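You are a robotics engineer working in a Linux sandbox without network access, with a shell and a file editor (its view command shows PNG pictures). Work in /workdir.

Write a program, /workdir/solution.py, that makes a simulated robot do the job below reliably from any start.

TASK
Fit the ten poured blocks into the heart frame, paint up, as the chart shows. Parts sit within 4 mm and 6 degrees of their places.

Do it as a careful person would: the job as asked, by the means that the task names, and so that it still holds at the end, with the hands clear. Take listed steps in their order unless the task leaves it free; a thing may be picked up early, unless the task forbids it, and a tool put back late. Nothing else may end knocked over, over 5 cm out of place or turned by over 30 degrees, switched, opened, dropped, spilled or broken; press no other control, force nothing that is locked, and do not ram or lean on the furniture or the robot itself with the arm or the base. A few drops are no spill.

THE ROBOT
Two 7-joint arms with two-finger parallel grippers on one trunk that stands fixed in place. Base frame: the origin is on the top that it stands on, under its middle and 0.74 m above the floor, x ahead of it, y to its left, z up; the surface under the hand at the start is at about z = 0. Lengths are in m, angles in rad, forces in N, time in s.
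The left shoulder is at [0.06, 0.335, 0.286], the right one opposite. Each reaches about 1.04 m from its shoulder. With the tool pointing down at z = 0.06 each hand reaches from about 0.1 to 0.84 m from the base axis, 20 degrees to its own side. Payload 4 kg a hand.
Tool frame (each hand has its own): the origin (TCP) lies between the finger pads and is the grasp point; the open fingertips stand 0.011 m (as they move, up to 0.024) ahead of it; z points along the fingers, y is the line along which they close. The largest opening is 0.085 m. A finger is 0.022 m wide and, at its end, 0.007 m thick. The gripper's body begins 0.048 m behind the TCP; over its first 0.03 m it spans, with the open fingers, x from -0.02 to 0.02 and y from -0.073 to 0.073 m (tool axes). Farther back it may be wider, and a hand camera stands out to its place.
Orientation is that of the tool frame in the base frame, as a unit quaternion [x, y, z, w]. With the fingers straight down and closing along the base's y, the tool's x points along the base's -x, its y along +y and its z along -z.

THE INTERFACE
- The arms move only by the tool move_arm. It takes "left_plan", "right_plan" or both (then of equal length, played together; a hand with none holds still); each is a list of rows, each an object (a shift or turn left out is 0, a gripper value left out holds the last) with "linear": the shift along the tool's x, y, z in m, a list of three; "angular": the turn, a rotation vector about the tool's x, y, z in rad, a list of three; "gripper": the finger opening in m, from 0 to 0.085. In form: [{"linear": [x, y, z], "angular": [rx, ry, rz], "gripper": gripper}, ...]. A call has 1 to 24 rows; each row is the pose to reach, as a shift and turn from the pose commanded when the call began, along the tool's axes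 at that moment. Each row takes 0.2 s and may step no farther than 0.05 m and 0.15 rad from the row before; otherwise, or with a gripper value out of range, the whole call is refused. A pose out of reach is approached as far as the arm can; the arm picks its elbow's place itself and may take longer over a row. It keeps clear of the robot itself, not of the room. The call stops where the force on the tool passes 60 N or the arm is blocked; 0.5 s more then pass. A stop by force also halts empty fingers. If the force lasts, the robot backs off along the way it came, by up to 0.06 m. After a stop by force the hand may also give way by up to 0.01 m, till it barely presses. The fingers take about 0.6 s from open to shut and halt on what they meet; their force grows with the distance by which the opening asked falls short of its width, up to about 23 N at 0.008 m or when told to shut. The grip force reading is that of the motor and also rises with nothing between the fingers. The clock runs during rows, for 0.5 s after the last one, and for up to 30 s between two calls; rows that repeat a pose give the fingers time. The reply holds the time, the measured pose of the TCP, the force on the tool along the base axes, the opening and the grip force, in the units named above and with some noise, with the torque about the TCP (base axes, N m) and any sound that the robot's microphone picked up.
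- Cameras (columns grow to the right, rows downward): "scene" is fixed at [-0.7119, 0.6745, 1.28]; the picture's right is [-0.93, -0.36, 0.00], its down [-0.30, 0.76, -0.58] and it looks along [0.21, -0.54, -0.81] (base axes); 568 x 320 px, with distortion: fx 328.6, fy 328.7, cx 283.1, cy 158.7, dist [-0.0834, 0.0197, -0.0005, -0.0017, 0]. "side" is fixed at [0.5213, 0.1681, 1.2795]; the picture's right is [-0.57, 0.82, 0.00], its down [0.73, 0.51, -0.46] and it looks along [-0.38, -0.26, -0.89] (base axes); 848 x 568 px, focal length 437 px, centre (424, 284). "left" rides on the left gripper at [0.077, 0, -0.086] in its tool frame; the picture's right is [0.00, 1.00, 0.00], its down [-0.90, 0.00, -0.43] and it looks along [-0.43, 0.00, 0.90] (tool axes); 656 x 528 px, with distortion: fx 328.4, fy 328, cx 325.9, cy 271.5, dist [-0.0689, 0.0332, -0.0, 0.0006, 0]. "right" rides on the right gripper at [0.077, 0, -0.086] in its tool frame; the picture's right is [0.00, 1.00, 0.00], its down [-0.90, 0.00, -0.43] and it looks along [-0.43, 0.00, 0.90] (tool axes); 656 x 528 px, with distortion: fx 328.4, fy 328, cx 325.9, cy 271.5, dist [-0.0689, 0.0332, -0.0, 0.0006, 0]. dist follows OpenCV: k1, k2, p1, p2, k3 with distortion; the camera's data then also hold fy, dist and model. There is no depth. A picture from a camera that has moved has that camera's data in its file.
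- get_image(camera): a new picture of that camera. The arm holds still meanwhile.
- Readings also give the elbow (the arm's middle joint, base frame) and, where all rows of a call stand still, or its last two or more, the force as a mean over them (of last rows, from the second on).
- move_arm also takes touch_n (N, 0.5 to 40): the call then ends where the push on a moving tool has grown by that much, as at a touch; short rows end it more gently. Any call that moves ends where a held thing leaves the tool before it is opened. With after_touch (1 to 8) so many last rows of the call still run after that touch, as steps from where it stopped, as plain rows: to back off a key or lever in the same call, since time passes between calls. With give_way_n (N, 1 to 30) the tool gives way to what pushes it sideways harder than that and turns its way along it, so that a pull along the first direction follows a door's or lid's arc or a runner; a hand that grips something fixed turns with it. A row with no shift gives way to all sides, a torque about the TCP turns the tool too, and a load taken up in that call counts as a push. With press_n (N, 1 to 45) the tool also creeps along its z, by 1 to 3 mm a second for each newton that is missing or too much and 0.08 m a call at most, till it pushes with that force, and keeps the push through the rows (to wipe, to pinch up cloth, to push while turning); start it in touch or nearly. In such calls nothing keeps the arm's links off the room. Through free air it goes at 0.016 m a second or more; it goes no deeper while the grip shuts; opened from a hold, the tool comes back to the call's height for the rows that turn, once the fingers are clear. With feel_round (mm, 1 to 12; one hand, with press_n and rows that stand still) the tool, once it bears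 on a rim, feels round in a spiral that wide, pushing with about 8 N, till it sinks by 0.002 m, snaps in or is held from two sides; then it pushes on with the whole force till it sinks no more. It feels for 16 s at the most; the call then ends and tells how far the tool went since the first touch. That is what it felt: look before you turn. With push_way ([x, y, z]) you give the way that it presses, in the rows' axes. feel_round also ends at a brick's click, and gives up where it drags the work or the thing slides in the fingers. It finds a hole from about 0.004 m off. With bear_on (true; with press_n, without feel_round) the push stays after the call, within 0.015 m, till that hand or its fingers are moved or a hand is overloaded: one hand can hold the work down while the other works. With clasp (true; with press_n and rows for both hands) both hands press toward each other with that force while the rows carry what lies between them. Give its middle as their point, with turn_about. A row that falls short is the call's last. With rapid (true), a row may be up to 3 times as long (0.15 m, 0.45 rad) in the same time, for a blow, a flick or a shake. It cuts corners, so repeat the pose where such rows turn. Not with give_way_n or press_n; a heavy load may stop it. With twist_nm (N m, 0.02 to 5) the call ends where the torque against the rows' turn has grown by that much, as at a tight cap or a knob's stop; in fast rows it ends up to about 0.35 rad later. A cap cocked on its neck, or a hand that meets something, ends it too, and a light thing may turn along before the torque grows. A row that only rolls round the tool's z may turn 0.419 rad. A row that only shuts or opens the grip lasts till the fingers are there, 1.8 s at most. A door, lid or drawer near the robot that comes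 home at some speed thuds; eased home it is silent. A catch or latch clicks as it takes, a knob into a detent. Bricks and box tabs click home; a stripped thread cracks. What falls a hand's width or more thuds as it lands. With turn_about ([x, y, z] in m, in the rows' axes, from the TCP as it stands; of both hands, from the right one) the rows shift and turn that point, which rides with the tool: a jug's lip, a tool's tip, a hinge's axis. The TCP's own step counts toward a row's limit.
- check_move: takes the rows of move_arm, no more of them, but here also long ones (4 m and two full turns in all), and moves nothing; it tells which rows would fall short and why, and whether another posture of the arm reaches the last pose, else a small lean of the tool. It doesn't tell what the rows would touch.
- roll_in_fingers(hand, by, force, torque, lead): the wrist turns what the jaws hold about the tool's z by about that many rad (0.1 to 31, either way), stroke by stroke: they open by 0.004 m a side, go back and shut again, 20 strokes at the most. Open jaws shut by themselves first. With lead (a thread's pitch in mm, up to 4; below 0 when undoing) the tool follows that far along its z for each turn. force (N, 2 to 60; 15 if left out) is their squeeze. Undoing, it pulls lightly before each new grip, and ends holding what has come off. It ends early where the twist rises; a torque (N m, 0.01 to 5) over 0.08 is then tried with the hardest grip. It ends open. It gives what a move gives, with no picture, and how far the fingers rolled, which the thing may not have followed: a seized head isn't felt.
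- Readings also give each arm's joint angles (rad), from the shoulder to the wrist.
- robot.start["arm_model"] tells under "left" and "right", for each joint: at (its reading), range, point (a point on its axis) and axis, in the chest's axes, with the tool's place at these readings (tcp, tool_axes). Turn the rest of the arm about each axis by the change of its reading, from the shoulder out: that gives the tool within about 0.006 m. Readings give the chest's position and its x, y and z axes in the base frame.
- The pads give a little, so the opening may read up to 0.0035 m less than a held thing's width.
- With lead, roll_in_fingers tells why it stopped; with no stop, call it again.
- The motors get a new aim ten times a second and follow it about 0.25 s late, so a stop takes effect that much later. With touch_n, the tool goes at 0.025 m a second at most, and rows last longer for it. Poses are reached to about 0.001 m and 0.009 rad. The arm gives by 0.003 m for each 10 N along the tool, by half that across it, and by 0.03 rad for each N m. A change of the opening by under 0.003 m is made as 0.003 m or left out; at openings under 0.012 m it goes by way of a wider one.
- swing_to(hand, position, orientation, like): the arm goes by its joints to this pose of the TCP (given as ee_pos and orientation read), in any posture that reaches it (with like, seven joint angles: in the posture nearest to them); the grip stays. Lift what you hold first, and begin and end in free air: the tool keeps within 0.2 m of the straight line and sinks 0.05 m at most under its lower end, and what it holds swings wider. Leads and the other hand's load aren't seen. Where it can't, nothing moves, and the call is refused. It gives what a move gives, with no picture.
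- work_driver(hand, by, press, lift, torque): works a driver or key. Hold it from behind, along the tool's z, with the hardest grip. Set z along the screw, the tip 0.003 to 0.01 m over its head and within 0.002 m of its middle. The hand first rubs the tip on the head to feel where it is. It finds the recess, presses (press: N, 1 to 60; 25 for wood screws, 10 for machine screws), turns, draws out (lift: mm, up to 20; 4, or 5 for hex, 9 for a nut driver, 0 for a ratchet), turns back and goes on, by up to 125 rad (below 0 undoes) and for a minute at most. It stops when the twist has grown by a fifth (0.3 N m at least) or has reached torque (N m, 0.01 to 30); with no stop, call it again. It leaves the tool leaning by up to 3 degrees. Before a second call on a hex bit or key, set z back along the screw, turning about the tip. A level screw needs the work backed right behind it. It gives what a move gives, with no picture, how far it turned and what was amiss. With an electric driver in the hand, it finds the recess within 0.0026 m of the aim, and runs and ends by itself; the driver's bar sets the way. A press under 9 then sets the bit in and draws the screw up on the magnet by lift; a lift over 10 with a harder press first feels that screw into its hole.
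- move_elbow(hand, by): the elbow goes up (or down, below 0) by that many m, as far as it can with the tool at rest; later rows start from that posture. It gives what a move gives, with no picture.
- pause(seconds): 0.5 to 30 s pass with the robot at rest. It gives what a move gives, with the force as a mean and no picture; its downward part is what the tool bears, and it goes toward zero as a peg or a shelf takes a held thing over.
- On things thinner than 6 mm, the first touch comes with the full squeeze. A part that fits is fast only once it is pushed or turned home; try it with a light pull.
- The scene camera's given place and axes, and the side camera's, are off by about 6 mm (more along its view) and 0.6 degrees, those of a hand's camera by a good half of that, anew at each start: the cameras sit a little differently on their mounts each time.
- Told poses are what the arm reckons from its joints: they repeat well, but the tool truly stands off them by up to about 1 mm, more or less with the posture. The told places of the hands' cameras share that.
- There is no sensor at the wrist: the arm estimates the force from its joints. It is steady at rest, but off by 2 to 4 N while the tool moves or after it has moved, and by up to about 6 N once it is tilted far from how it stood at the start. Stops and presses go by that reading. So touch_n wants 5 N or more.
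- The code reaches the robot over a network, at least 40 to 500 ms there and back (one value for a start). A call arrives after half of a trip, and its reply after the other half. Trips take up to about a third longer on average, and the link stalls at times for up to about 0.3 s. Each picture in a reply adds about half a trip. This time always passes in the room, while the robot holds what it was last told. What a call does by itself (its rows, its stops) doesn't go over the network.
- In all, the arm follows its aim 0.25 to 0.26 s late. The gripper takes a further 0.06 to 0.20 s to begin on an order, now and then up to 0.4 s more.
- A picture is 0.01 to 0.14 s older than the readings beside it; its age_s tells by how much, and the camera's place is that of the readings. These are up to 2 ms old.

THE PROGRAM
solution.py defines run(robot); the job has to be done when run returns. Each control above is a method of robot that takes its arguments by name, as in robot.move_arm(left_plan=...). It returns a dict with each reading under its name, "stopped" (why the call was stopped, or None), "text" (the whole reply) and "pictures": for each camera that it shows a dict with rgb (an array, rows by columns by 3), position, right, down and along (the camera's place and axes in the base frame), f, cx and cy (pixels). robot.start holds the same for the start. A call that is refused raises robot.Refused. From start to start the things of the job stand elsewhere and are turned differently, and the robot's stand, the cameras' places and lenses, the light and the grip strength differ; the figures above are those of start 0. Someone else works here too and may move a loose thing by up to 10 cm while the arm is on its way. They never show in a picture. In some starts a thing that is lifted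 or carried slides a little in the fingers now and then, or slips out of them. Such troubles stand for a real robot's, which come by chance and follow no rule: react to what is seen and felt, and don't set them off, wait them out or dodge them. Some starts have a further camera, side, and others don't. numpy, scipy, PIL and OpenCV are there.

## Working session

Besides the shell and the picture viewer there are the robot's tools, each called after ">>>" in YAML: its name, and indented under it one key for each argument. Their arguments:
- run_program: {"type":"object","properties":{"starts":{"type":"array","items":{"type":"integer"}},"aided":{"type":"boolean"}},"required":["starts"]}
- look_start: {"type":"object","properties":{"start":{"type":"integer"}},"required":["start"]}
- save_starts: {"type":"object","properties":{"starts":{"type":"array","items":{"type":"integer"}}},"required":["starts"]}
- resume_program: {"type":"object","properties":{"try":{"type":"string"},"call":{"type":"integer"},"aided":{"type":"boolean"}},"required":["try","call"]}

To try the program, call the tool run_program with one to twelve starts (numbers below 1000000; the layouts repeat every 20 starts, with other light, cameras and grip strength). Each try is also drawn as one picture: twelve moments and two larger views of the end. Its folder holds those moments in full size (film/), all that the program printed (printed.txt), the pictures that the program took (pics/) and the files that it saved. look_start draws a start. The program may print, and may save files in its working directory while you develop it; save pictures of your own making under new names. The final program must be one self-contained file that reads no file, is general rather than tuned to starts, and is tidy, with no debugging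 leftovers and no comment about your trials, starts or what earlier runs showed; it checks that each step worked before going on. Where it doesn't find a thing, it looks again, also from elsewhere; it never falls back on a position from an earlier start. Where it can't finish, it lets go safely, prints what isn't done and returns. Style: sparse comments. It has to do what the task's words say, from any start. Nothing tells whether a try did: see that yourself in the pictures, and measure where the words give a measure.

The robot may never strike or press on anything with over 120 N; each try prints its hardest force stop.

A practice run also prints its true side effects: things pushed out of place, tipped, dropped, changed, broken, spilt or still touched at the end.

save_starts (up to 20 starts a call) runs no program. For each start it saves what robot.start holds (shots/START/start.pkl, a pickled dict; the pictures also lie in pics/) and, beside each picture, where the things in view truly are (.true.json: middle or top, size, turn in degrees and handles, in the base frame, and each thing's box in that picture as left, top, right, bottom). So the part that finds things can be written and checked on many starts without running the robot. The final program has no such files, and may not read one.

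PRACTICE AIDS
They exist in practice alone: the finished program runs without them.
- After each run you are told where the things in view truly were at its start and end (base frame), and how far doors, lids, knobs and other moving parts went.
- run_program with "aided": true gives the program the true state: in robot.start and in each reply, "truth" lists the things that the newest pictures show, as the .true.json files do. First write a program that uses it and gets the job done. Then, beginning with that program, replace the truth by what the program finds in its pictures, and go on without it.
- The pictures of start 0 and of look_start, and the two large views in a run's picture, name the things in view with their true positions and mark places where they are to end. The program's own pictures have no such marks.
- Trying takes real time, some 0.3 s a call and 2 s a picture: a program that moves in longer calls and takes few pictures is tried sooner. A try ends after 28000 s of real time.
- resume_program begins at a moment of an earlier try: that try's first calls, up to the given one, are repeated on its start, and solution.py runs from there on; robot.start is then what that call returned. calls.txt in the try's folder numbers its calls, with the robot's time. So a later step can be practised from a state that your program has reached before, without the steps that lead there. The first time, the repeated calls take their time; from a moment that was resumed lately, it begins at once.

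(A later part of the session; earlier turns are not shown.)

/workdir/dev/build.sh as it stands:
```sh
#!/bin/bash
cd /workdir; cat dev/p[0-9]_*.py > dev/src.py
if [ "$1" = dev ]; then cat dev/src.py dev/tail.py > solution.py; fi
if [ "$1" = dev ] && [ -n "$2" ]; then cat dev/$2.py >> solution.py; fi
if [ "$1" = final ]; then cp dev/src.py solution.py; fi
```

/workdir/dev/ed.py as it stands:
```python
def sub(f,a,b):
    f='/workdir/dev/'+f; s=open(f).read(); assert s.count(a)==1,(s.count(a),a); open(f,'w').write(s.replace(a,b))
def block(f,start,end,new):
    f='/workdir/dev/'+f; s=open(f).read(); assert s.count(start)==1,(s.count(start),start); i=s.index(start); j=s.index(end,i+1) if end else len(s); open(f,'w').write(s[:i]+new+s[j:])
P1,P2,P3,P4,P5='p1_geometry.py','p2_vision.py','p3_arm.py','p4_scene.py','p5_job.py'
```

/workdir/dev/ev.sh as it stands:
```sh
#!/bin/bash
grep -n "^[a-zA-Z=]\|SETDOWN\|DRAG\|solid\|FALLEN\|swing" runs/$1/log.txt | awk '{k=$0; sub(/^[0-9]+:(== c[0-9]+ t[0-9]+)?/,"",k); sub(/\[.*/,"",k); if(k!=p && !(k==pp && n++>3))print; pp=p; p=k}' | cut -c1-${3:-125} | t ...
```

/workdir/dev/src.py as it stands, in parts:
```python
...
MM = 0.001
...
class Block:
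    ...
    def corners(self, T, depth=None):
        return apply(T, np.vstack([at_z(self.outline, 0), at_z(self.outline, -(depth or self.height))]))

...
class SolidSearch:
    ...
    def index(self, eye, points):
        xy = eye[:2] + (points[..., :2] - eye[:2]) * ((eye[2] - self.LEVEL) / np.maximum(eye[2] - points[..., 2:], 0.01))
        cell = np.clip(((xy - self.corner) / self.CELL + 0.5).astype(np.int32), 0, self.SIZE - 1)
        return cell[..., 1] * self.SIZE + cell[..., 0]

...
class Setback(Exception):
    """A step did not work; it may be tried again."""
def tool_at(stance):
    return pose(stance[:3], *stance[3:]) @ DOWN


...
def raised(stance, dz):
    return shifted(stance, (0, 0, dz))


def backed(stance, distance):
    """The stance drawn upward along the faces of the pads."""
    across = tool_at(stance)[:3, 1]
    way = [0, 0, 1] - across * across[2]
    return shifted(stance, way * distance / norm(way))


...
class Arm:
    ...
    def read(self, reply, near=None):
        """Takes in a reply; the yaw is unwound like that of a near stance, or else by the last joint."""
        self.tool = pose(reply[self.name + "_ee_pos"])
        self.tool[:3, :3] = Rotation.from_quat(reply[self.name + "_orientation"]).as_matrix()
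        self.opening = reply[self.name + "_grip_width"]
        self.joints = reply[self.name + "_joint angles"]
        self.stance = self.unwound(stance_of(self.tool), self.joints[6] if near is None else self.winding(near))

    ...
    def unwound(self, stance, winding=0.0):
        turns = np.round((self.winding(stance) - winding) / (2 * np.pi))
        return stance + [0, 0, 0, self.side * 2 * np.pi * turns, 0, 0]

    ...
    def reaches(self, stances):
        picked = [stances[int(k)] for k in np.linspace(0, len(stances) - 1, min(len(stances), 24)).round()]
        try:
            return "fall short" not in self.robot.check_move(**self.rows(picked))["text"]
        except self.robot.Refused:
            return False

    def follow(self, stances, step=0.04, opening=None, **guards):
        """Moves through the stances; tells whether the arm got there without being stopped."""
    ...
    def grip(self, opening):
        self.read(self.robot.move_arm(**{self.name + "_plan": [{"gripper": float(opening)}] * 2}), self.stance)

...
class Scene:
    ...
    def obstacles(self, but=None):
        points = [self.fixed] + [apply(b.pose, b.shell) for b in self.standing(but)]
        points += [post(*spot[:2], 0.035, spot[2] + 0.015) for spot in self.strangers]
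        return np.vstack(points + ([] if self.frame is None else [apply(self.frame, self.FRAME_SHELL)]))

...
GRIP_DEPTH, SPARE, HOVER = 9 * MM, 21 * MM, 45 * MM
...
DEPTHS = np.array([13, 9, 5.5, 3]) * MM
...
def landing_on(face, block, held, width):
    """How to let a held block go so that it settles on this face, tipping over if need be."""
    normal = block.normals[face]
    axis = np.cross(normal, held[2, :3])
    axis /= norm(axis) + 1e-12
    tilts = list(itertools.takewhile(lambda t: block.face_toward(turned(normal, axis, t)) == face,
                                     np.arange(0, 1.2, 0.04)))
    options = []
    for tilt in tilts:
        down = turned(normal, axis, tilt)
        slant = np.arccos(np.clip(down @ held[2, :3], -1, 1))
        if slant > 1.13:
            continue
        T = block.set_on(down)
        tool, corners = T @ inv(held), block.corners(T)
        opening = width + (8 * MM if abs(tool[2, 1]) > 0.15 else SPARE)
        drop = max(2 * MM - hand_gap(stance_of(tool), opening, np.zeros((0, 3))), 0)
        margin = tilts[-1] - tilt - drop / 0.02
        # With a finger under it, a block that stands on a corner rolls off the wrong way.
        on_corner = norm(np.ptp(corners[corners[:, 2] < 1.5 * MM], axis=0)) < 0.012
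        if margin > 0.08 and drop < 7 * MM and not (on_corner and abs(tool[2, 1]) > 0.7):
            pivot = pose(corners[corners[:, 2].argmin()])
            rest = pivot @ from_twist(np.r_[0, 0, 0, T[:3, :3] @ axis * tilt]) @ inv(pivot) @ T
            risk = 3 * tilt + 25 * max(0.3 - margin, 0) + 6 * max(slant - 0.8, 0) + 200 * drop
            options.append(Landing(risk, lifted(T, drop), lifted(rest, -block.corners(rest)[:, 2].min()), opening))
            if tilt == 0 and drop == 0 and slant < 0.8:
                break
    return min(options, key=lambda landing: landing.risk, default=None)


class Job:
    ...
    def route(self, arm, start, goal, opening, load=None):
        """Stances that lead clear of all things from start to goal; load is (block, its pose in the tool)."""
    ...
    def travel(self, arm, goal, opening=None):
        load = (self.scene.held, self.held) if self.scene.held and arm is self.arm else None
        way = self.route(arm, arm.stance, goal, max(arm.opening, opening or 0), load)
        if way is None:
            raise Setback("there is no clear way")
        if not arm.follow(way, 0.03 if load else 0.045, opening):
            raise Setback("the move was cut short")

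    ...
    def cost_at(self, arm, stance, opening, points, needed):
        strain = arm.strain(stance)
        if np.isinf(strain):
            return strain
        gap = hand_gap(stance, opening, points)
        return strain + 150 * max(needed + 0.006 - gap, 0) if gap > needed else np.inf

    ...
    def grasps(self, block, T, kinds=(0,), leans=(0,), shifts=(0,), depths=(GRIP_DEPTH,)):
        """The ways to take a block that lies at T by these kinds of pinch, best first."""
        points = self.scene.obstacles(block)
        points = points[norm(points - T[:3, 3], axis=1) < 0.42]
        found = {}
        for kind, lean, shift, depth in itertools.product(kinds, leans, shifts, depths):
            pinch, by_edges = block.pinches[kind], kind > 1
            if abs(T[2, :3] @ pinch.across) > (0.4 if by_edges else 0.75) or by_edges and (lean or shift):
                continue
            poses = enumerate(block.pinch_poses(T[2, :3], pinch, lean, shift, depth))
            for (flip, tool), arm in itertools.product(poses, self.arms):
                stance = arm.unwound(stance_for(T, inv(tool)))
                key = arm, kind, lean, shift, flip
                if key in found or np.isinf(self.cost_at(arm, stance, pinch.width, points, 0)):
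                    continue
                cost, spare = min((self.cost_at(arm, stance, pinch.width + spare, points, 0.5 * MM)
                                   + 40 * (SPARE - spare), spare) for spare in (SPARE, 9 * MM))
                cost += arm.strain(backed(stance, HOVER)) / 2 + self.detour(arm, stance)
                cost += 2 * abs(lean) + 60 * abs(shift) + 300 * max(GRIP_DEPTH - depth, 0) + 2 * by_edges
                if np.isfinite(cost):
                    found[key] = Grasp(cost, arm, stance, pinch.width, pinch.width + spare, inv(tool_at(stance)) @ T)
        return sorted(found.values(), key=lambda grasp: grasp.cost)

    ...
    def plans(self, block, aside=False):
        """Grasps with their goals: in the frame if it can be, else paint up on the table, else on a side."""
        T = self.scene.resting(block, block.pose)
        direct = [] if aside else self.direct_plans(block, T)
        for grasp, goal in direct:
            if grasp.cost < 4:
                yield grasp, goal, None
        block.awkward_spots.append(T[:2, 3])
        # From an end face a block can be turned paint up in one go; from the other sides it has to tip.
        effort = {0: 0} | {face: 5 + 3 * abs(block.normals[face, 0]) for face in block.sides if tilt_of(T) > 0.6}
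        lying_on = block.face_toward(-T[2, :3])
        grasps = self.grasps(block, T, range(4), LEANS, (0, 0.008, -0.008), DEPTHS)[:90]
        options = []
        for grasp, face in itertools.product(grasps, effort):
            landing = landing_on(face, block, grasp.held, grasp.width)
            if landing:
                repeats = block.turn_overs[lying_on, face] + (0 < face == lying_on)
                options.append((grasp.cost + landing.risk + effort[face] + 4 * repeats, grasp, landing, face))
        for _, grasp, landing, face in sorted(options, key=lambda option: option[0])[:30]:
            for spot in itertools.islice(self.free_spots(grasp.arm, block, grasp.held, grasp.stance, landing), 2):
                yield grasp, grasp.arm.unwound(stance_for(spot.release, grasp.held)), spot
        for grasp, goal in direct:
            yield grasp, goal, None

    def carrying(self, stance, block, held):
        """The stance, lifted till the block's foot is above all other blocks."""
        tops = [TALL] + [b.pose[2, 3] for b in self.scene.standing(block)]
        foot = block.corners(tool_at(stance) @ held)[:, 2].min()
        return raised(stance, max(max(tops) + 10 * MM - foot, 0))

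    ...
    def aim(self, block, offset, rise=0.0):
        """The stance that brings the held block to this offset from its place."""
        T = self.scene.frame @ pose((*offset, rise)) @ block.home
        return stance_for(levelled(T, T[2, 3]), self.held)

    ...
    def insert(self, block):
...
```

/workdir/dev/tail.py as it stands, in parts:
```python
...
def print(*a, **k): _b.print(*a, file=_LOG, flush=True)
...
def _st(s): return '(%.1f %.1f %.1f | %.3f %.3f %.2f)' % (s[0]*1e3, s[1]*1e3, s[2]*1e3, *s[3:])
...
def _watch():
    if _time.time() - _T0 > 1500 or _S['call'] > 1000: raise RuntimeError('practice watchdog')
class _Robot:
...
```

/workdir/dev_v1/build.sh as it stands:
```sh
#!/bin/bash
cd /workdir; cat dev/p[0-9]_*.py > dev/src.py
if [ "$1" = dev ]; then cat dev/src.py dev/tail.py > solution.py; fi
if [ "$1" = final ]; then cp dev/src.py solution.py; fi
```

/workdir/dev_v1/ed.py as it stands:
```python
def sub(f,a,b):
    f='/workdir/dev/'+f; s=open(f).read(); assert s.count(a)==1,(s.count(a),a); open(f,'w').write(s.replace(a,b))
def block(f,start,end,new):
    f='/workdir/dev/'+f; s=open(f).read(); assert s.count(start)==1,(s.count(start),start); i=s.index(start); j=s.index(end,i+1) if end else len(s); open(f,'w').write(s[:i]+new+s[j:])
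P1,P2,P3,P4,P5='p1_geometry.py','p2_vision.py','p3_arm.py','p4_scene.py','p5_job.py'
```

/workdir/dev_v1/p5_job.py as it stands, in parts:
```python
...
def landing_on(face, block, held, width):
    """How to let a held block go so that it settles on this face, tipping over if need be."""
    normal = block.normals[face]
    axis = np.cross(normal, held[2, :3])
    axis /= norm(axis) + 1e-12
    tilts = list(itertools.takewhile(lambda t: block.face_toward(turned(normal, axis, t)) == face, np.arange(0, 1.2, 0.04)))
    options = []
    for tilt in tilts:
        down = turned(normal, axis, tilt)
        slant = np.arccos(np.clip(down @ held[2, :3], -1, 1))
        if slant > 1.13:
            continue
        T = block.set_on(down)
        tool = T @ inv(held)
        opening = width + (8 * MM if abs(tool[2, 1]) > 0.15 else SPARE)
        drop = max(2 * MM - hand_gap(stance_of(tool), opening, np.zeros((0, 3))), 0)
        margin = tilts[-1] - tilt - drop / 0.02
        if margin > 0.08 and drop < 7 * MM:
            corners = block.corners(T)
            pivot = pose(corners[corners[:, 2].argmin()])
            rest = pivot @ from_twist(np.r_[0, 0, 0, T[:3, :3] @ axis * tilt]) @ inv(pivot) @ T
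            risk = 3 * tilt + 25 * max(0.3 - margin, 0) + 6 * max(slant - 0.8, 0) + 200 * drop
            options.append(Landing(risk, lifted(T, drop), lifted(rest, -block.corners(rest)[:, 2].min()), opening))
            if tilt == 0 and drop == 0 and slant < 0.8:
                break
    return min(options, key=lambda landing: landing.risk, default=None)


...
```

```bash
cd /workdir && python3 - <<'E'
import sys; sys.path.insert(0,'dev')
from ed import *
sub(P5,"np.arange(0, 1.2, 0.04)","np.arange(0, 1.5, 0.04)")
sub(P5,'''        # With a finger under it, a block that stands on a corner rolls off the wrong way.
        on_corner = norm(np.ptp(corners[corners[:, 2] < 1.5 * MM], axis=0)) < 0.012
        if margin > 0.08 and drop < 7 * MM and not (on_corner and abs(tool[2, 1]) > 0.7):
''','''        if margin > 0.08 and drop < 7 * MM:
''')
sub(P5,'''200 * drop
''','''200 * drop
            # A block that stands on a corner and falls onto a finger tends to roll off the wrong way.
            on_corner = norm(np.ptp(corners[corners[:, 2] < 1.5 * MM], axis=0)) < 0.012
            risk += 9 * (on_corner and tilt * norm(np.cross(axis, held[1, :3])) > 0.3)
''')
sub(P5,"key = arm, kind, lean, shift, flip","key = arm, kind, lean, shift, flip, depth > GRIP_DEPTH")
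sub(P5,"+ 300 * max(GRIP_DEPTH - depth, 0) + 2 * by_edges","+ 2 * by_edges\n                cost += np.interp(depth, DEPTHS[::-1], (2.1, 1.4, 0.3, 0))")
sub(P5,"DEPTHS)[:90]","DEPTHS)[:200]")
E
dev/build.sh; python3 dev/t_plan.py | cut -c1-130
```

```text
    right c3.4 w55 o76 (387 1 73 | -0.08 -0.00 0.00) (371 -206 39 | -6.36 -0.01 0.54) risk 1.0 tilt 0.32 rest 0.00 2.0s
    right c3.4 w55 o76 (387 1 73 | -0.08 -0.00 0.00) (366 -187 36 | 0.71 -0.01 -0.47) risk 0.8 tilt 1.33 rest 1.57 2.2s
    right c3.4 w55 o76 (387 1 73 | -0.08 -0.00 0.00) (326 190 47 | -0.86 1.12 0.00) risk 8.7 tilt 1.29 rest 1.57 2.3s
0 face 1 [0. 0. 1.]
    right c2.7 w35 o56 (257 -333 28 | -4.01 -0.85 0.00) (420 -371 50 | -4.80 1.09 0.00) risk 9.8 tilt 1.20 rest 0.00 0.6s
0 face 2 [1. 0. 0.]
    left c2.1 w20 o41 (250 -330 46 | 2.27 0.00 0.00) (334 -273 35 | 5.41 0.00 -0.93) risk 2.7 tilt 0.64 rest 0.00 1.4s
2 face 1 [0. 0. 1.]
    left c4.6 w35 o56 (244 -324 40 | 2.27 0.25 0.00) (329 -324 40 | 4.63 -0.85 -0.47) risk 2.0 tilt 1.97 rest 1.57 1.3s
2 face 2 [-1. -0.  0.]
    left c2.4 w31 o52 (250 -330 49 | 2.27 0.00 0.00) (286 -271 39 | 2.27 0.00 1.01) risk 4.8 tilt 0.56 rest 0.00 1.3s
2 face 3 [1. 0. 0.]
    left c2.4 w31 o52 (250 -330 50 | 2.27 0.00 0.00) (310 -347 40 | 5.41 0.00 -1.01) risk 3.4 tilt 0.56 rest 0.00 1.3s
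2 face 4 [ 0.36 -0.93  0.  ]
    right c1.6 w35 o56 (270 -329 40 | -0.77 0.60 -0.45) (299 -247 39 | -0.77 -0.80 0.00) risk 0.4 tilt 0.12 rest 0.00 3.1s
3 face 1 [0. 0. 1.]
    right c1.9 w35 o56 (264 -344 33 | -4.01 -0.85 0.00) (266 -370 39 | -4.01 0.66 0.48) risk 0.0 tilt 1.57 rest 1.57 1.5s
3 face 2 [-0.36  0.93  0.  ]
    left c2.1 w31 o52 (250 -330 56 | 4.21 0.00 0.00) (268 -256 44 | 5.00 0.00 -0.97) risk 2.8 tilt 0.60 rest 0.00 2.0s
3 face 3 [ 1. -0.  0.]
    left c2.4 w31 o52 (250 -330 50 | 2.27 0.00 0.00) (312 -345 40 | 5.41 0.00 -1.01) risk 5.4 tilt 0.56 rest 0.00 1.7s
3 face 4 [-1. -0.  0.]
    left c2.4 w31 o52 (250 -330 49 | 2.27 0.00 0.00) (284 -273 39 | 2.27 0.00 1.01) risk 3.0 tilt 0.56 rest 0.00 1.3s
3 face 5 [-0.34 -0.94  0.  ]
    right c2.2 w35 o56 (250 -354 39 | -3.99 -0.79 -0.50) (340 -294 38 | -4.78 0.72 0.00) risk 0.0 tilt 0.00 rest 0.00 2.4s
4 face 1 [0. 0. 1.]
    right c1.5 w35 o56 (255 -334 33 | -4.01 -0.65 0.00) (307 -353 34 | -2.44 0.72 -0.40) risk 0.5 tilt 1.73 rest 1.57 1.4s
4 face 2 [-1. -0.  0.]
    left c2.4 w31 o52 (250 -330 49 | 2.27 0.00 0.00) (285 -272 39 | 2.27 0.00 1.01) risk 3.0 tilt 0.56 rest 0.00 1.4s
4 face 3 [-0.71 -0.71  0.  ]
    right c2.2 w31 o52 (273 -332 36 | -3.23 -0.85 0.00) (273 -294 40 | -2.44 -0.00 1.01) risk 2.9 tilt 0.56 rest 0.00 1.0s
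4 face 4 [0.34 0.94 0.  ]
    right c2.4 w35 o56 (248 -314 35 | -0.96 -0.61 -0.42) (412 -325 36 | -1.75 0.80 0.00) risk 0.4 tilt 0.12 rest 0.00 3.8s
4 face 5 [ 1. -0.  0.]
    right c1.1 w31 o52 (257 -339 40 | -4.01 -0.45 0.00) (378 -300 40 | -4.01 0.78 0.00) risk 0.0 tilt 1.57 rest 1.57 1.4s
8 face 1 [0. 0. 1.]
    right c1.5 w35 o56 (259 -342 50 | -4.01 -0.65 0.00) (342 -312 59 | -4.80 0.80 0.00) risk 0.4 tilt 1.69 rest 1.57 1.8s
8 face 2 [ 0.45 -0.89  0.  ]
    right c1.3 w35 o56 (280 -323 65 | -0.73 0.57 -0.56) (313 -239 55 | -0.73 -0.80 0.00) risk 0.4 tilt 0.12 rest 0.00 4.4s
8 face 3 [ 1. -0.  0.]
    right c1.5 w42 o63 (262 -344 42 | -4.01 -0.65 0.00) (342 -318 61 | -4.80 0.80 0.00) risk 0.4 tilt 1.57 rest 1.57 1.2s
8 face 4 [-1.  0.  0.]
    right c1.9 w42 o63 (266 -350 39 | -4.01 -0.85 0.00) (317 -292 64 | -4.80 0.72 0.00) risk 0.0 tilt 1.57 rest 1.57 1.4s
8 face 5 [-0.  1.  0.]
    left c2.2 w42 o63 (250 -330 81 | 3.84 0.00 0.00) (315 -268 69 | 5.41 0.00 -0.85) risk 2.5 tilt 0.72 rest 0.00 4.0s
9 face 1 [0. 0. 1.]
    right c1.9 w35 o56 (270 -352 47 | -4.01 -0.85 0.00) (248 -241 64 | -3.23 0.60 0.55) risk 0.1 tilt 1.61 rest 1.57 1.9s
9 face 2 [ 1. -0.  0.]
    right c1.9 w42 o63 (267 -351 40 | -4.01 -0.85 0.00) (342 -339 72 | -4.80 0.79 0.00) risk 1.2 tilt 1.57 rest 1.57 1.5s
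9 face 3 [-1.  0.  0.]
    left c2.4 w42 o63 (250 -330 48 | 2.27 0.00 0.00) (284 -273 43 | 2.27 0.00 1.01) risk 7.4 tilt 0.56 rest 0.00 1.3s
9 face 4 [-0.45  0.89  0.  ]
    left c2.1 w42 o63 (250 -330 75 | 4.31 0.00 0.00) (319 -277 64 | 5.09 -0.00 -0.89) risk 2.6 tilt 0.68 rest 0.00 3.2s
```

```bash
cd /workdir && sed -i "s/_T0 > 1500 or _S\['call'\] > 1000/_T0 > 3000 or _S['call'] > 1400/" dev/tail.py && sed -i "s/\[-700:\]/[-260:]/" dev/tail.py && cat > dev/h_tumble.py <<'E'

_H = {}
_insert = Job.insert
def _rng(job):
    if 'rng' not in _H:
        _H['rng'] = rng = np.random.default_rng(7 + int(abs(job.arms[0].told_mount[0, 3]) * 1e7 + abs(job.scene.chart[1, 3]) * 1e5))
        _H['todo'] = {k: rng.choice(['table', 'frame', 'no'], p=[.5, .3, .2]) for k in range(10)}
    return _H['rng']
def _toss(job, block):
    """practice only: lets a block fall, to exercise the recovery"""
    scene, arm, rng = job.scene, job.arm, _rng(job)
    k = scene.blocks.index(block); where = _H['todo'].pop(k, 'no')
    if where == 'no': return _insert(job, block)
    here = arm.stance.copy(); here[2] = job.aim(block, (0, 0))[2]
    for _ in range(60):
        st = arm.unwound(job.aim(block, rng.uniform(-.022, .022, 2))) if where == 'frame' else here + np.r_[rng.uniform(-.02, .02, 2), 0, 0, 0, 0]
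        xy = (tool_at(st) @ job.held)[:2, 3]
        st[3] += rng.uniform(-.4, .4)
        if where == 'table': st[4], st[5] = (rng.uniform(-.3, .3), rng.choice([-1, 1]) * rng.uniform(.85, 1.1)) if rng.random() < .6 else (rng.choice([-1, 1]) * rng.uniform(.9, 1.15), rng.uniform(-.5, .5))
        elif rng.random() < .4: st[4], st[5] = rng.uniform(-.6, .6), rng.choice([-1, 1]) * rng.uniform(.4, .9)
        st = job.carrying(raised(st, -.03), block, job.held); st[:2] += xy - (tool_at(st) @ job.held)[:2, 3]
        way = job.route(arm, arm.stance, st, .06, (block, job.held))
        if job.cost_at(arm, st, .06, scene.obstacles(block), .012) < .8 and way and arm.reaches(way): break
    else: return _insert(job, block)
    job.travel(arm, st); print('TOSS', where, k, _st(st))
    arm.grip(.06); arm.follow([backed(arm.stance, .04)]); arm.grip(0.0)
    raise Setback('tossed')
Job.insert = _toss
E
dev/build.sh dev h_tumble
```

```text
(no output)
```

>>> run_program:
  starts: [0,1,2,3,6,8]

```text
start 0: the program ran to its end; ended at 2676 s after 1354 calls; force stops 0; side effects: none; picture: runs/016_start0/film.png
truly, at the start (base frame, m): heart frame middle [0.368, -0.21, 0.015], turned -89.0 degrees; low poured block middle [0.455, -0.499, 0.01], turned 166.0 degrees; medium poured block middle [0.221, 0.171, 0.016], turned -110.0 degrees; medium poured block middle [0.374, -0.555, 0.016], turned -150.0 degrees; medium poured block middle [0.367, -0.036, 0.016], turned 33.0 degrees; tall poured block middle [0.22, -0.533, 0.021], turned 31.0 degrees; tall poured block middle [0.253, 0.0, 0.021], turned 22.0 degrees; medium poured block middle [0.198, -0.219, 0.016], turned -139.0 degrees; medium poured block middle [0.46, -0.012, 0.016], turned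 109.0 degrees; medium poured block middle [0.3, -0.466, 0.016], turned 18.0 degrees; low poured block middle [0.546, 0.095, 0.01], turned -70.0 degrees; heart chart middle [0.631, -0.199, 0.133], turned -90.0 degrees
truly, at the end (base frame, m): heart frame middle [0.368, -0.21, 0.015], turned -89.0 degrees; low poured block middle [0.392, -0.137, 0.03], turned -90.0 degrees; medium poured block middle [0.339, -0.173, 0.036], turned -90.0 degrees; medium poured block middle [0.39, -0.174, 0.036], turned -89.0 degrees; medium poured block middle [0.427, -0.173, 0.036], turned -89.0 degrees; tall poured block middle [0.22, -0.533, 0.021], turned 31.0 degrees; tall poured block middle [0.253, 0.0, 0.021], turned 22.0 degrees; medium poured block middle [0.198, -0.219, 0.016], turned -139.0 degrees; medium poured block middle [0.19, -0.332, 0.02], turned 117.0 degrees; medium poured block middle [0.424, -0.247, 0.036], turned -89.0 degrees; low poured block middle [0.393, -0.282, 0.03], turned -90.0 degrees; yellow collar middle [0.268, -0.76, 0.006], turned -90.0 degrees; purple collar middle [0.333, -0.755, 0.006], turned -90.0 degrees; steel stopper middle [0.411, -0.814, 0.04], turned -90.0 degrees
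dium block: the block is nowhere to be seen
middle right medium block: the block is nowhere to be seen
middle right medium block: the block is nowhere to be seen
Not done: middle right medium block, lower right medium block, upper tall block, lower tall block
robot time 2676 real 2897 cpu 144 pics 375

start 1: the program ran to its end; ended at 1148 s after 618 calls; force stops 0; side effects: none; picture: runs/016_start1/film.png
truly, at the start (base frame, m): heart frame middle [0.368, 0.1, 0.015], turned -90.0 degrees; low poured block middle [0.111, -0.069, 0.01], turned -146.0 degrees; medium poured block middle [0.16, 0.245, 0.016], turned 140.0 degrees; medium poured block middle [0.542, -0.174, 0.016], turned 123.0 degrees; medium poured block middle [0.44, 0.302, 0.016], turned 71.0 degrees; tall poured block middle [0.365, -0.103, 0.021], turned -102.0 degrees; tall poured block middle [0.323, 0.516, 0.021], turned 18.0 degrees; medium poured block middle [0.161, 0.111, 0.016], turned 172.0 degrees; medium poured block middle [0.287, 0.331, 0.016], turned 26.0 degrees; medium poured block middle [0.278, -0.176, 0.016], turned 136.0 degrees; low poured block middle [0.535, 0.449, 0.01], turned -162.0 degrees; heart chart middle [0.617, 0.115, 0.133], turned -94.0 degrees
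truly, at the end (base frame, m): heart frame middle [0.368, 0.1, 0.015], turned -90.0 degrees; low poured block middle [0.394, 0.172, 0.03], turned -90.0 degrees; medium poured block middle [0.339, 0.137, 0.036], turned -90.0 degrees; medium poured block middle [0.391, 0.136, 0.036], turned -90.0 degrees; medium poured block middle [0.428, 0.137, 0.036], turned -90.0 degrees; tall poured block middle [0.334, 0.1, 0.041], turned -90.0 degrees; tall poured block middle [0.405, 0.099, 0.041], turned -90.0 degrees; medium poured block middle [0.337, 0.064, 0.036], turned -90.0 degrees; medium poured block middle [0.385, 0.063, 0.036], turned -90.0 degrees; medium poured block middle [0.425, 0.064, 0.036], turned -91.0 degrees; low poured block middle [0.393, 0.027, 0.03], turned -90.0 degrees; heart chart middle [0.617, 0.115, 0.133], turned -94.0 degrees; red collar middle [0.278, -0.525, 0.006], turned -90.0 degrees; steel stopper middle [0.411, -0.514, 0.04], turned -90.0 degrees; yellow collar middle [0.268, -0.46, 0.006], turned -90.0 degrees; teal collar middle [0.341, -0.525, 0.006], turned -90.0 degrees
6 132.3 106.5 | -0.085 0.004 0.00)
lower left medium block: tossed
TOSS table 8 (343.8 549.7 109.6 | 2.253 -0.155 1.00)
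upper tall block: tossed
TOSS table 9 (363.0 -103.8 122.6 | 2.783 -0.289 1.02)
lower tall block: tossed
All ten blocks are in their places.
robot time 1148 real 1283 cpu 149 pics 172

start 2: the program ran to its end; ended at 1191 s after 645 calls; force stops 0; side effects: none; picture: runs/016_start2/film.png
truly, at the start (base frame, m): heart frame middle [0.388, -0.176, 0.015], turned 13.0 degrees; low poured block middle [0.44, -0.405, 0.01], turned -32.0 degrees; medium poured block middle [0.135, -0.008, 0.016], turned -121.0 degrees; medium poured block middle [0.294, -0.531, 0.016], turned 60.0 degrees; medium poured block middle [0.273, 0.007, 0.016], turned 37.0 degrees; tall poured block middle [0.094, -0.454, 0.021], turned -1.0 degrees; tall poured block middle [0.164, 0.119, 0.021], turned -139.0 degrees; medium poured block middle [0.499, -0.518, 0.016], turned 130.0 degrees; medium poured block middle [0.276, 0.097, 0.016], turned 67.0 degrees; medium poured block middle [0.341, -0.443, 0.016], turned -139.0 degrees; low poured block middle [0.516, 0.131, 0.01], turned 167.0 degrees; heart chart middle [0.632, -0.2, 0.133], turned -90.0 degrees
truly, at the end (base frame, m): heart frame middle [0.388, -0.176, 0.015], turned 13.0 degrees; low poured block middle [0.314, -0.167, 0.03], turned 13.0 degrees; medium poured block middle [0.316, -0.006, 0.016], turned 12.0 degrees; medium poured block middle [0.35, -0.165, 0.036], turned 13.0 degrees; medium poured block middle [0.342, -0.127, 0.036], turned 15.0 degrees; tall poured block middle [0.094, -0.454, 0.021], turned -1.0 degrees; tall poured block middle [0.164, 0.119, 0.021], turned -139.0 degrees; medium poured block middle [0.434, -0.35, 0.022], turned -159.0 degrees; medium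 poured block middle [0.42, -0.151, 0.036], turned 13.0 degrees; medium poured block middle [0.411, -0.113, 0.036], turned 13.0 degrees; low poured block middle [0.453, -0.135, 0.03], turned 13.0 degrees; heart chart middle [0.632, -0.2, 0.133], turned -90.0 degrees
lock: the block sits badly in the fingers
lower left medium block: the block sits badly in the fingers
lower left medium block: the block sits badly in the fingers
Not done: lower left medium block, lower right medium block, upper tall block, lower tall block
robot time 1191 real 1268 cpu 112 pics 180

start 3: the program ran to its end; ended at 1147 s after 640 calls; force stops 0; side effects: none; picture: runs/016_start3/film.png
truly, at the start (base frame, m): heart frame middle [0.39, -0.202, 0.015], turned -90.0 degrees; low poured block middle [0.488, -0.407, 0.01], turned -12.0 degrees; medium poured block middle [0.217, 0.139, 0.016], turned -47.0 degrees; medium poured block middle [0.332, -0.438, 0.016], turned 71.0 degrees; medium poured block middle [0.203, -0.173, 0.016], turned 75.0 degrees; tall poured block middle [0.191, -0.483, 0.021], turned -52.0 degrees; tall poured block middle [0.393, -0.042, 0.021], turned 89.0 degrees; medium poured block middle [0.172, -0.353, 0.016], turned 13.0 degrees; medium poured block middle [0.144, 0.031, 0.016], turned -6.0 degrees; medium poured block middle [0.308, -0.367, 0.016], turned 167.0 degrees; low poured block middle [0.419, 0.148, 0.01], turned -136.0 degrees; heart chart middle [0.619, -0.125, 0.133], turned -90.0 degrees
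truly, at the end (base frame, m): heart frame middle [0.39, -0.202, 0.015], turned -90.0 degrees; low poured block middle [0.416, -0.129, 0.03], turned -90.0 degrees; medium poured block middle [0.361, -0.165, 0.036], turned -90.0 degrees; medium poured block middle [0.412, -0.165, 0.036], turned -90.0 degrees; medium poured block middle [0.449, -0.165, 0.036], turned -90.0 degrees; tall poured block middle [0.191, -0.483, 0.021], turned -52.0 degrees; tall poured block middle [0.393, -0.042, 0.021], turned 89.0 degrees; medium poured block middle [0.312, -0.403, 0.016], turned -90.0 degrees; medium poured block middle [0.407, -0.236, 0.036], turned -92.0 degrees; medium poured block middle [0.446, -0.235, 0.036], turned -92.0 degrees; low poured block middle [0.418, -0.274, 0.03], turned -87.0 degrees; steel stopper middle [0.411, -0.756, 0.04], turned -90.0 degrees
rs
lower right medium block: the block sits badly in the fingers
lower right medium block: the block sits badly in the fingers
lower right medium block: the block sits badly in the fingers
Not done: lower right medium block, upper tall block, lower tall block
robot time 1147 real 1197 cpu 106 pics 181

start 6: the program ran to its end; ended at 2528 s after 1401 calls; force stops 0; side effects: none; picture: runs/016_start6/film.png
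truly, at the start (base frame, m): heart frame middle [0.402, -0.107, 0.015], turned -92.0 degrees; low poured block middle [0.507, -0.391, 0.01], turned 177.0 degrees; medium poured block middle [0.223, 0.148, 0.016], turned -149.0 degrees; medium poured block middle [0.376, -0.451, 0.016], turned -6.0 degrees; medium poured block middle [0.377, 0.228, 0.016], turned 42.0 degrees; tall poured block middle [0.257, -0.378, 0.021], turned 46.0 degrees; tall poured block middle [0.12, 0.009, 0.021], turned 13.0 degrees; medium poured block middle [0.139, -0.18, 0.016], turned 138.0 degrees; medium poured block middle [0.476, 0.254, 0.016], turned 146.0 degrees; medium poured block middle [0.331, -0.279, 0.016], turned 16.0 degrees; low poured block middle [0.427, 0.085, 0.01], turned -40.0 degrees; heart chart middle [0.629, -0.043, 0.133], turned -91.0 degrees
truly, at the end (base frame, m): heart frame middle [0.402, -0.107, 0.015], turned -92.0 degrees; low poured block middle [0.43, -0.035, 0.03], turned -92.0 degrees; medium poured block middle [0.374, -0.069, 0.036], turned -92.0 degrees; medium poured block middle [0.424, -0.071, 0.036], turned -93.0 degrees; medium poured block middle [0.462, -0.072, 0.036], turned -92.0 degrees; tall poured block middle [0.257, -0.378, 0.021], turned 46.0 degrees; tall poured block middle [0.091, -0.016, 0.018], turned 164.0 degrees; medium poured block middle [0.372, -0.143, 0.036], turned -92.0 degrees; medium poured block middle [0.417, -0.145, 0.036], turned -92.0 degrees; medium poured block middle [0.457, -0.146, 0.036], turned -93.0 degrees; low poured block middle [0.424, -0.18, 0.03], turned -92.0 degrees
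ll block: the block is nowhere to be seen
upper tall block: the block is nowhere to be seen
upper tall block: the block is nowhere to be seen
upper tall block: the block is nowhere to be seen
Traceback (most recent call last):
RuntimeError: practice watchdog

robot time 2528 real 2674 cpu 121 pics 380

start 8: the program ran to its end; ended at 949 s after 533 calls; force stops 0; side effects: none; picture: runs/016_start8/film.png
truly, at the start (base frame, m): heart frame middle [0.293, -0.085, 0.015], turned 80.0 degrees; low poured block middle [0.386, -0.462, 0.01], turned 145.0 degrees; medium poured block middle [0.095, 0.15, 0.016], turned 105.0 degrees; medium poured block middle [0.178, -0.282, 0.016], turned 172.0 degrees; medium poured block middle [0.211, 0.131, 0.016], turned 24.0 degrees; tall poured block middle [0.25, -0.406, 0.021], turned 137.0 degrees; tall poured block middle [0.335, 0.26, 0.021], turned 25.0 degrees; medium poured block middle [0.096, -0.064, 0.016], turned -174.0 degrees; medium poured block middle [0.25, 0.285, 0.016], turned -167.0 degrees; medium poured block middle [0.345, -0.288, 0.016], turned 149.0 degrees; low poured block middle [0.318, 0.125, 0.01], turned -177.0 degrees; heart chart middle [0.526, -0.07, 0.133], turned -90.0 degrees
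truly, at the end (base frame, m): heart frame middle [0.293, -0.085, 0.015], turned 80.0 degrees; low poured block middle [0.255, -0.152, 0.03], turned 79.0 degrees; medium poured block middle [0.314, -0.127, 0.036], turned 79.0 degrees; medium poured block middle [0.265, -0.118, 0.036], turned 79.0 degrees; medium poured block middle [0.228, -0.111, 0.036], turned 79.0 degrees; tall poured block middle [0.327, -0.092, 0.041], turned 80.0 degrees; tall poured block middle [0.256, -0.079, 0.041], turned 79.0 degrees; medium poured block middle [0.329, -0.054, 0.036], turned 80.0 degrees; medium poured block middle [0.284, -0.046, 0.036], turned 81.0 degrees; medium poured block middle [0.244, -0.04, 0.036], turned 78.0 degrees; low poured block middle [0.281, -0.009, 0.03], turned 80.0 degrees; heart chart middle [0.526, -0.07, 0.133], turned -90.0 degrees
.6 -89.4 117.0 | 2.778 -0.004 0.00)
upper tall block: tossed
upper tall block: the block has been moved
TOSS frame 9 (342.2 -91.9 128.3 | 3.101 0.003 0.00)
lower tall block: tossed
lower tall block: the block has been moved
All ten blocks are in their places.
robot time 949 real 1073 cpu 105 pics 152
```

```bash
cd /workdir; cat > dev/tips.py <<'E'
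import glob,re,sys
for f in sorted(glob.glob('runs/%s_*/log.txt'%sys.argv[1])):
    L=open(f).read().split('\n')
    for i,l in enumerate(L):
        m=re.search(r'SETDOWN risk (\S+) tilt (\S+) rest tilt (\S+)',l)
        if m and float(m[2])>.02:
            plan=[x for x in L[:i] if x.startswith('  plan')][-1]; blk=[x for x in L[:i] if x.startswith('==')][-1]; w=[x for x in L[:i] if 'grip 0.0 ->' in x][-1].split()[-1]
            nxt=[x for x in L[i:] if x.startswith('==') or 'solid' in x][:3]
            s=[re.search(r'tilt (\d+)',x)[1] for x in nxt[:2] if 'solid' in x]
            print(f[9:16],i,'b'+blk.split()[4],'w'+w,re.sub(r'\([^|]*\| \S+','(',plan[plan.index('('):-5]),'r'+m[1],m[2],m[3],'->',s[0] if s else 'up')
E
python3 dev/tips.py 016
```

```text
start0/ 96 b0 w35.3 ( -0.850 0.00) ( 1.128 0.00) r8.9 1.16 0.00 -> 91
start0/ 131 b0 w20.1 ( -0.000 0.00) ( -0.000 0.83) r2.4 0.76 0.00 -> up
start0/ 178 b1 w35.3 ( 0.850 0.00) ( 0.810 0.00) r0.2 0.04 0.00 -> up
start0/ 261 b2 w35.3 ( -0.648 -0.10) ( 0.814 0.00) r0.4 0.12 0.00 -> up
start0/ 345 b3 w30.8 ( 0.000 0.00) ( -0.000 0.98) r2.9 0.60 0.00 -> up
start0/ 514 b6 w35.7 ( -0.450 0.04) ( 0.700 0.40) r1.1 1.92 1.57 -> up
start1/ 227 b6 w30.8 ( 0.000 0.00) ( 0.000 1.03) r3.0 0.56 0.00 -> up
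start1/ 381 b4 w35.1 ( -0.850 0.00) ( -0.810 0.00) r0.2 0.04 0.00 -> up
start1/ 442 b4 w31.3 ( -0.850 -0.04) ( 0.000 1.01) r2.9 0.56 0.00 -> up
start1/ 490 b7 w31.3 ( 0.000 0.00) ( -0.000 1.00) r5.5 0.60 0.00 -> up
start1/ 579 b8 w42.9 ( -0.848 0.09) ( 0.721 0.00) r0.0 1.57 1.57 -> 90
start1/ 615 b8 w35.1 ( -0.650 0.00) ( 0.805 0.00) r0.4 0.12 0.00 -> up
start1/ 706 b9 w42.1 ( -0.650 0.00) ( 0.000 -1.11) r3.4 0.48 0.00 -> 89
start1/ 740 b9 w42.1 ( 0.850 0.00) ( 0.000 0.99) r2.8 0.56 0.00 -> 92
start1/ 776 b9 w42.1 ( 0.000 0.00) ( -0.004 0.00) r0.0 1.57 1.57 -> 92
start1/ 810 b9 w42.1 ( 0.000 -0.04) ( 0.000 1.01) r7.4 0.56 0.00 -> up
start2/ 317 b7 w35.1 ( -0.450 0.00) ( 0.683 0.45) r1.7 1.96 1.57 -> 91
start2/ 351 b2 w31.2 ( 0.000 -0.03) ( 0.000 1.01) r3.4 0.56 0.00 -> up
start2/ 517 b4 w35.1 ( -0.450 0.00) ( 0.529 -0.72) r1.6 1.95 1.57 -> 90
start2/ 553 b4 w35.1 ( 0.000 0.78) ( -0.932 0.00) r2.7 0.64 0.00 -> up
start2/ 704 b4 w35.1 ( -0.650 0.00) ( 0.696 -0.39) r0.5 1.73 1.57 -> 90
start2/ 740 b4 w35.1 ( 0.235 0.35) ( -0.798 0.00) r1.6 0.52 0.00 -> up
start3/ 126 b0 w35.2 ( -0.846 0.13) ( 1.091 0.00) r9.8 1.20 0.00 -> 91
start3/ 166 b0 w20.0 ( 0.000 0.00) ( 0.000 -0.95) r2.8 0.64 0.00 -> up
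start3/ 376 b5 w30.8 ( 0.000 0.00) ( 0.000 -1.00) r4.4 0.56 0.00 -> up
start3/ 446 b4 w31.6 ( 0.000 0.11) ( -0.000 -1.01) r2.9 0.56 0.00 -> up
start3/ 575 b7 w30.8 ( 0.000 0.07) ( -0.167 0.00) r0.0 1.57 1.57 -> 92
start3/ 611 b7 w31.2 ( 0.850 -0.04) ( -0.000 1.01) r2.9 0.56 0.00 -> up
start6/ 173 b0 w35.2 ( 0.850 0.00) ( 0.000 -1.07) r12.0 1.88 1.57 -> 179
start6/ 209 b0 w35.2 ( 0.850 0.03) ( -1.092 0.00) r9.9 1.20 0.00 -> up
start6/ 259 b1 w20.0 ( 0.000 0.00) ( -0.000 0.84) r2.5 0.76 0.00 -> up
start8/ 110 b0 w20.0 ( 0.000 0.00) ( 0.000 -0.93) r11.7 0.64 0.00 -> up
start8/ 220 b2 w35.2 ( -0.232 0.39) ( 0.801 0.00) r1.6 0.52 0.00 -> up
start8/ 411 b3 w35.7 ( -0.414 0.43) ( 0.799 0.00) r1.0 0.32 0.00 -> up
start8/ 563 b8 w54.1 ( 0.000 0.04) ( -0.003 0.56) r1.0 0.32 0.00 -> up
```

```bash
cd /workdir && for s in 0 6; do echo "#### $s"; dev/ev.sh 016_start$s 1000 120 | grep -B8 -m1 "nowhere"; done; for s in 2 3; do echo "#### $s"; dev/ev.sh 016_start$s 1000 120 | grep -B10 -A3 -m1 "sits badly"; done
```

```text
#### 0
503:  FALLEN? pic102 4 [ 389.36 -249.45  117.01]
504:  solid middle right medium block 0.25 [ 306.13 -241.31   45.28] tilt 178 low 29.1
506:== c362 t731 block 6 middle right medium block [ 305.76 -242.12   29.79]
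515:  SETDOWN risk 1.1 tilt 1.92 rest tilt 1.57 [ 183.94 -340.13   18.93]
525:== c376 t770 block 6 middle right medium block None
536:  swing left dt4.4 [ 1.42  0.68  0.01  0.7  -0.01  1.76  0.01] None
542:  swing left dt1.9 [ 1.41  0.68  0.01  0.72 -0.01  1.75  0.  ] None
576:  swing left dt3.6 [ 1.41  0.68 -0.03  0.71  0.02  1.75 -0.01] None
589:middle right medium block: the block is nowhere to be seen
#### 6
572:== c405 t656 block 8 upper tall block [117.17  17.72  41.58]
582:  SETDOWN risk 0.0 tilt 0.00 rest tilt 0.00 [132.98 -32.85  42.  ]
592:== c419 t679 block 8 upper tall block [133.54 -32.99  41.86]
604:TOSS table 8 (137.3 -22.2 125.4 | -2.781 -1.105 0.36)
608:upper tall block: tossed
614:== c436 t706 block 8 upper tall block None
624:  swing right dt3.9 [ 0.96 -0.   -0.59  1.69 -0.    1.45  0.01] None
661:  swing right dt4.4 [ 1.1   0.01 -0.42  1.68 -0.    1.45  0.01] None
674:upper tall block: the block is nowhere to be seen
#### 2
506:  solid lower left medium block 0.22 [94.67 16.77 15.56] tilt 179 low -0.5
508:== c370 t683 block 4 lower left medium block [98.9  22.36  0.14]
518:  SETDOWN risk 1.6 tilt 1.95 rest tilt 1.57 [221.18 -16.41  19.54]
529:== c384 t721 block 4 lower left medium block None
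542:  FALLEN? pic111 4 [221.1   -8.65  31.  ]
543:  solid lower left medium block 0.28 [203.29 -26.33  16.39] tilt 90 low 0.5
545:== c396 t746 block 4 lower left medium block [202.98  -9.82  20.14]
554:  SETDOWN risk 2.7 tilt 0.64 rest tilt 0.00 [287.08  15.66  31.  ]
564:== c409 t784 block 4 lower left medium block None
567:== c411 t787 block 4 lower left medium block [281.27   8.36  31.01]
582:lower left medium block: the block sits badly in the fingers
586:  SETDOWN risk 0.0 tilt 0.00 rest tilt 0.00 [312.24   5.21  31.  ]
599:== c433 t824 block 4 lower left medium block [312.4    6.04  31.21]
614:lower left medium block: the block sits badly in the fingers
#### 3
565:  solid lower right medium block 0.26 [ 365.96 -233.35   40.56] tilt 86 low 19.1
567:== c404 t768 block 7 lower right medium block [ 353.58 -243.2    45.27]
576:  SETDOWN risk 0.0 tilt 1.57 rest tilt 1.57 [ 373.81 -401.59   17.33]
586:== c417 t801 block 7 lower right medium block None
598:  FALLEN? pic124 4 [ 376.46 -407.42   31.  ]
599:  solid lower right medium block 0.28 [ 389.88 -403.05   14.56] tilt 92 low -0.3
601:== c429 t827 block 7 lower right medium block [ 373.61 -401.81   17.03]
612:  SETDOWN risk 2.9 tilt 0.56 rest tilt 0.00 [ 398.78 -445.01   31.  ]
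622:== c445 t872 block 7 lower right medium block None
626:== c449 t883 block 7 lower right medium block [ 393.42 -452.97   30.88]
641:lower right medium block: the block sits badly in the fingers
645:  SETDOWN risk 0.0 tilt 0.00 rest tilt 0.00 [ 320.49 -403.     31.  ]
658:== c470 t914 block 7 lower right medium block [ 321.01 -402.62   30.92]
673:lower right medium block: the block sits badly in the fingers
```

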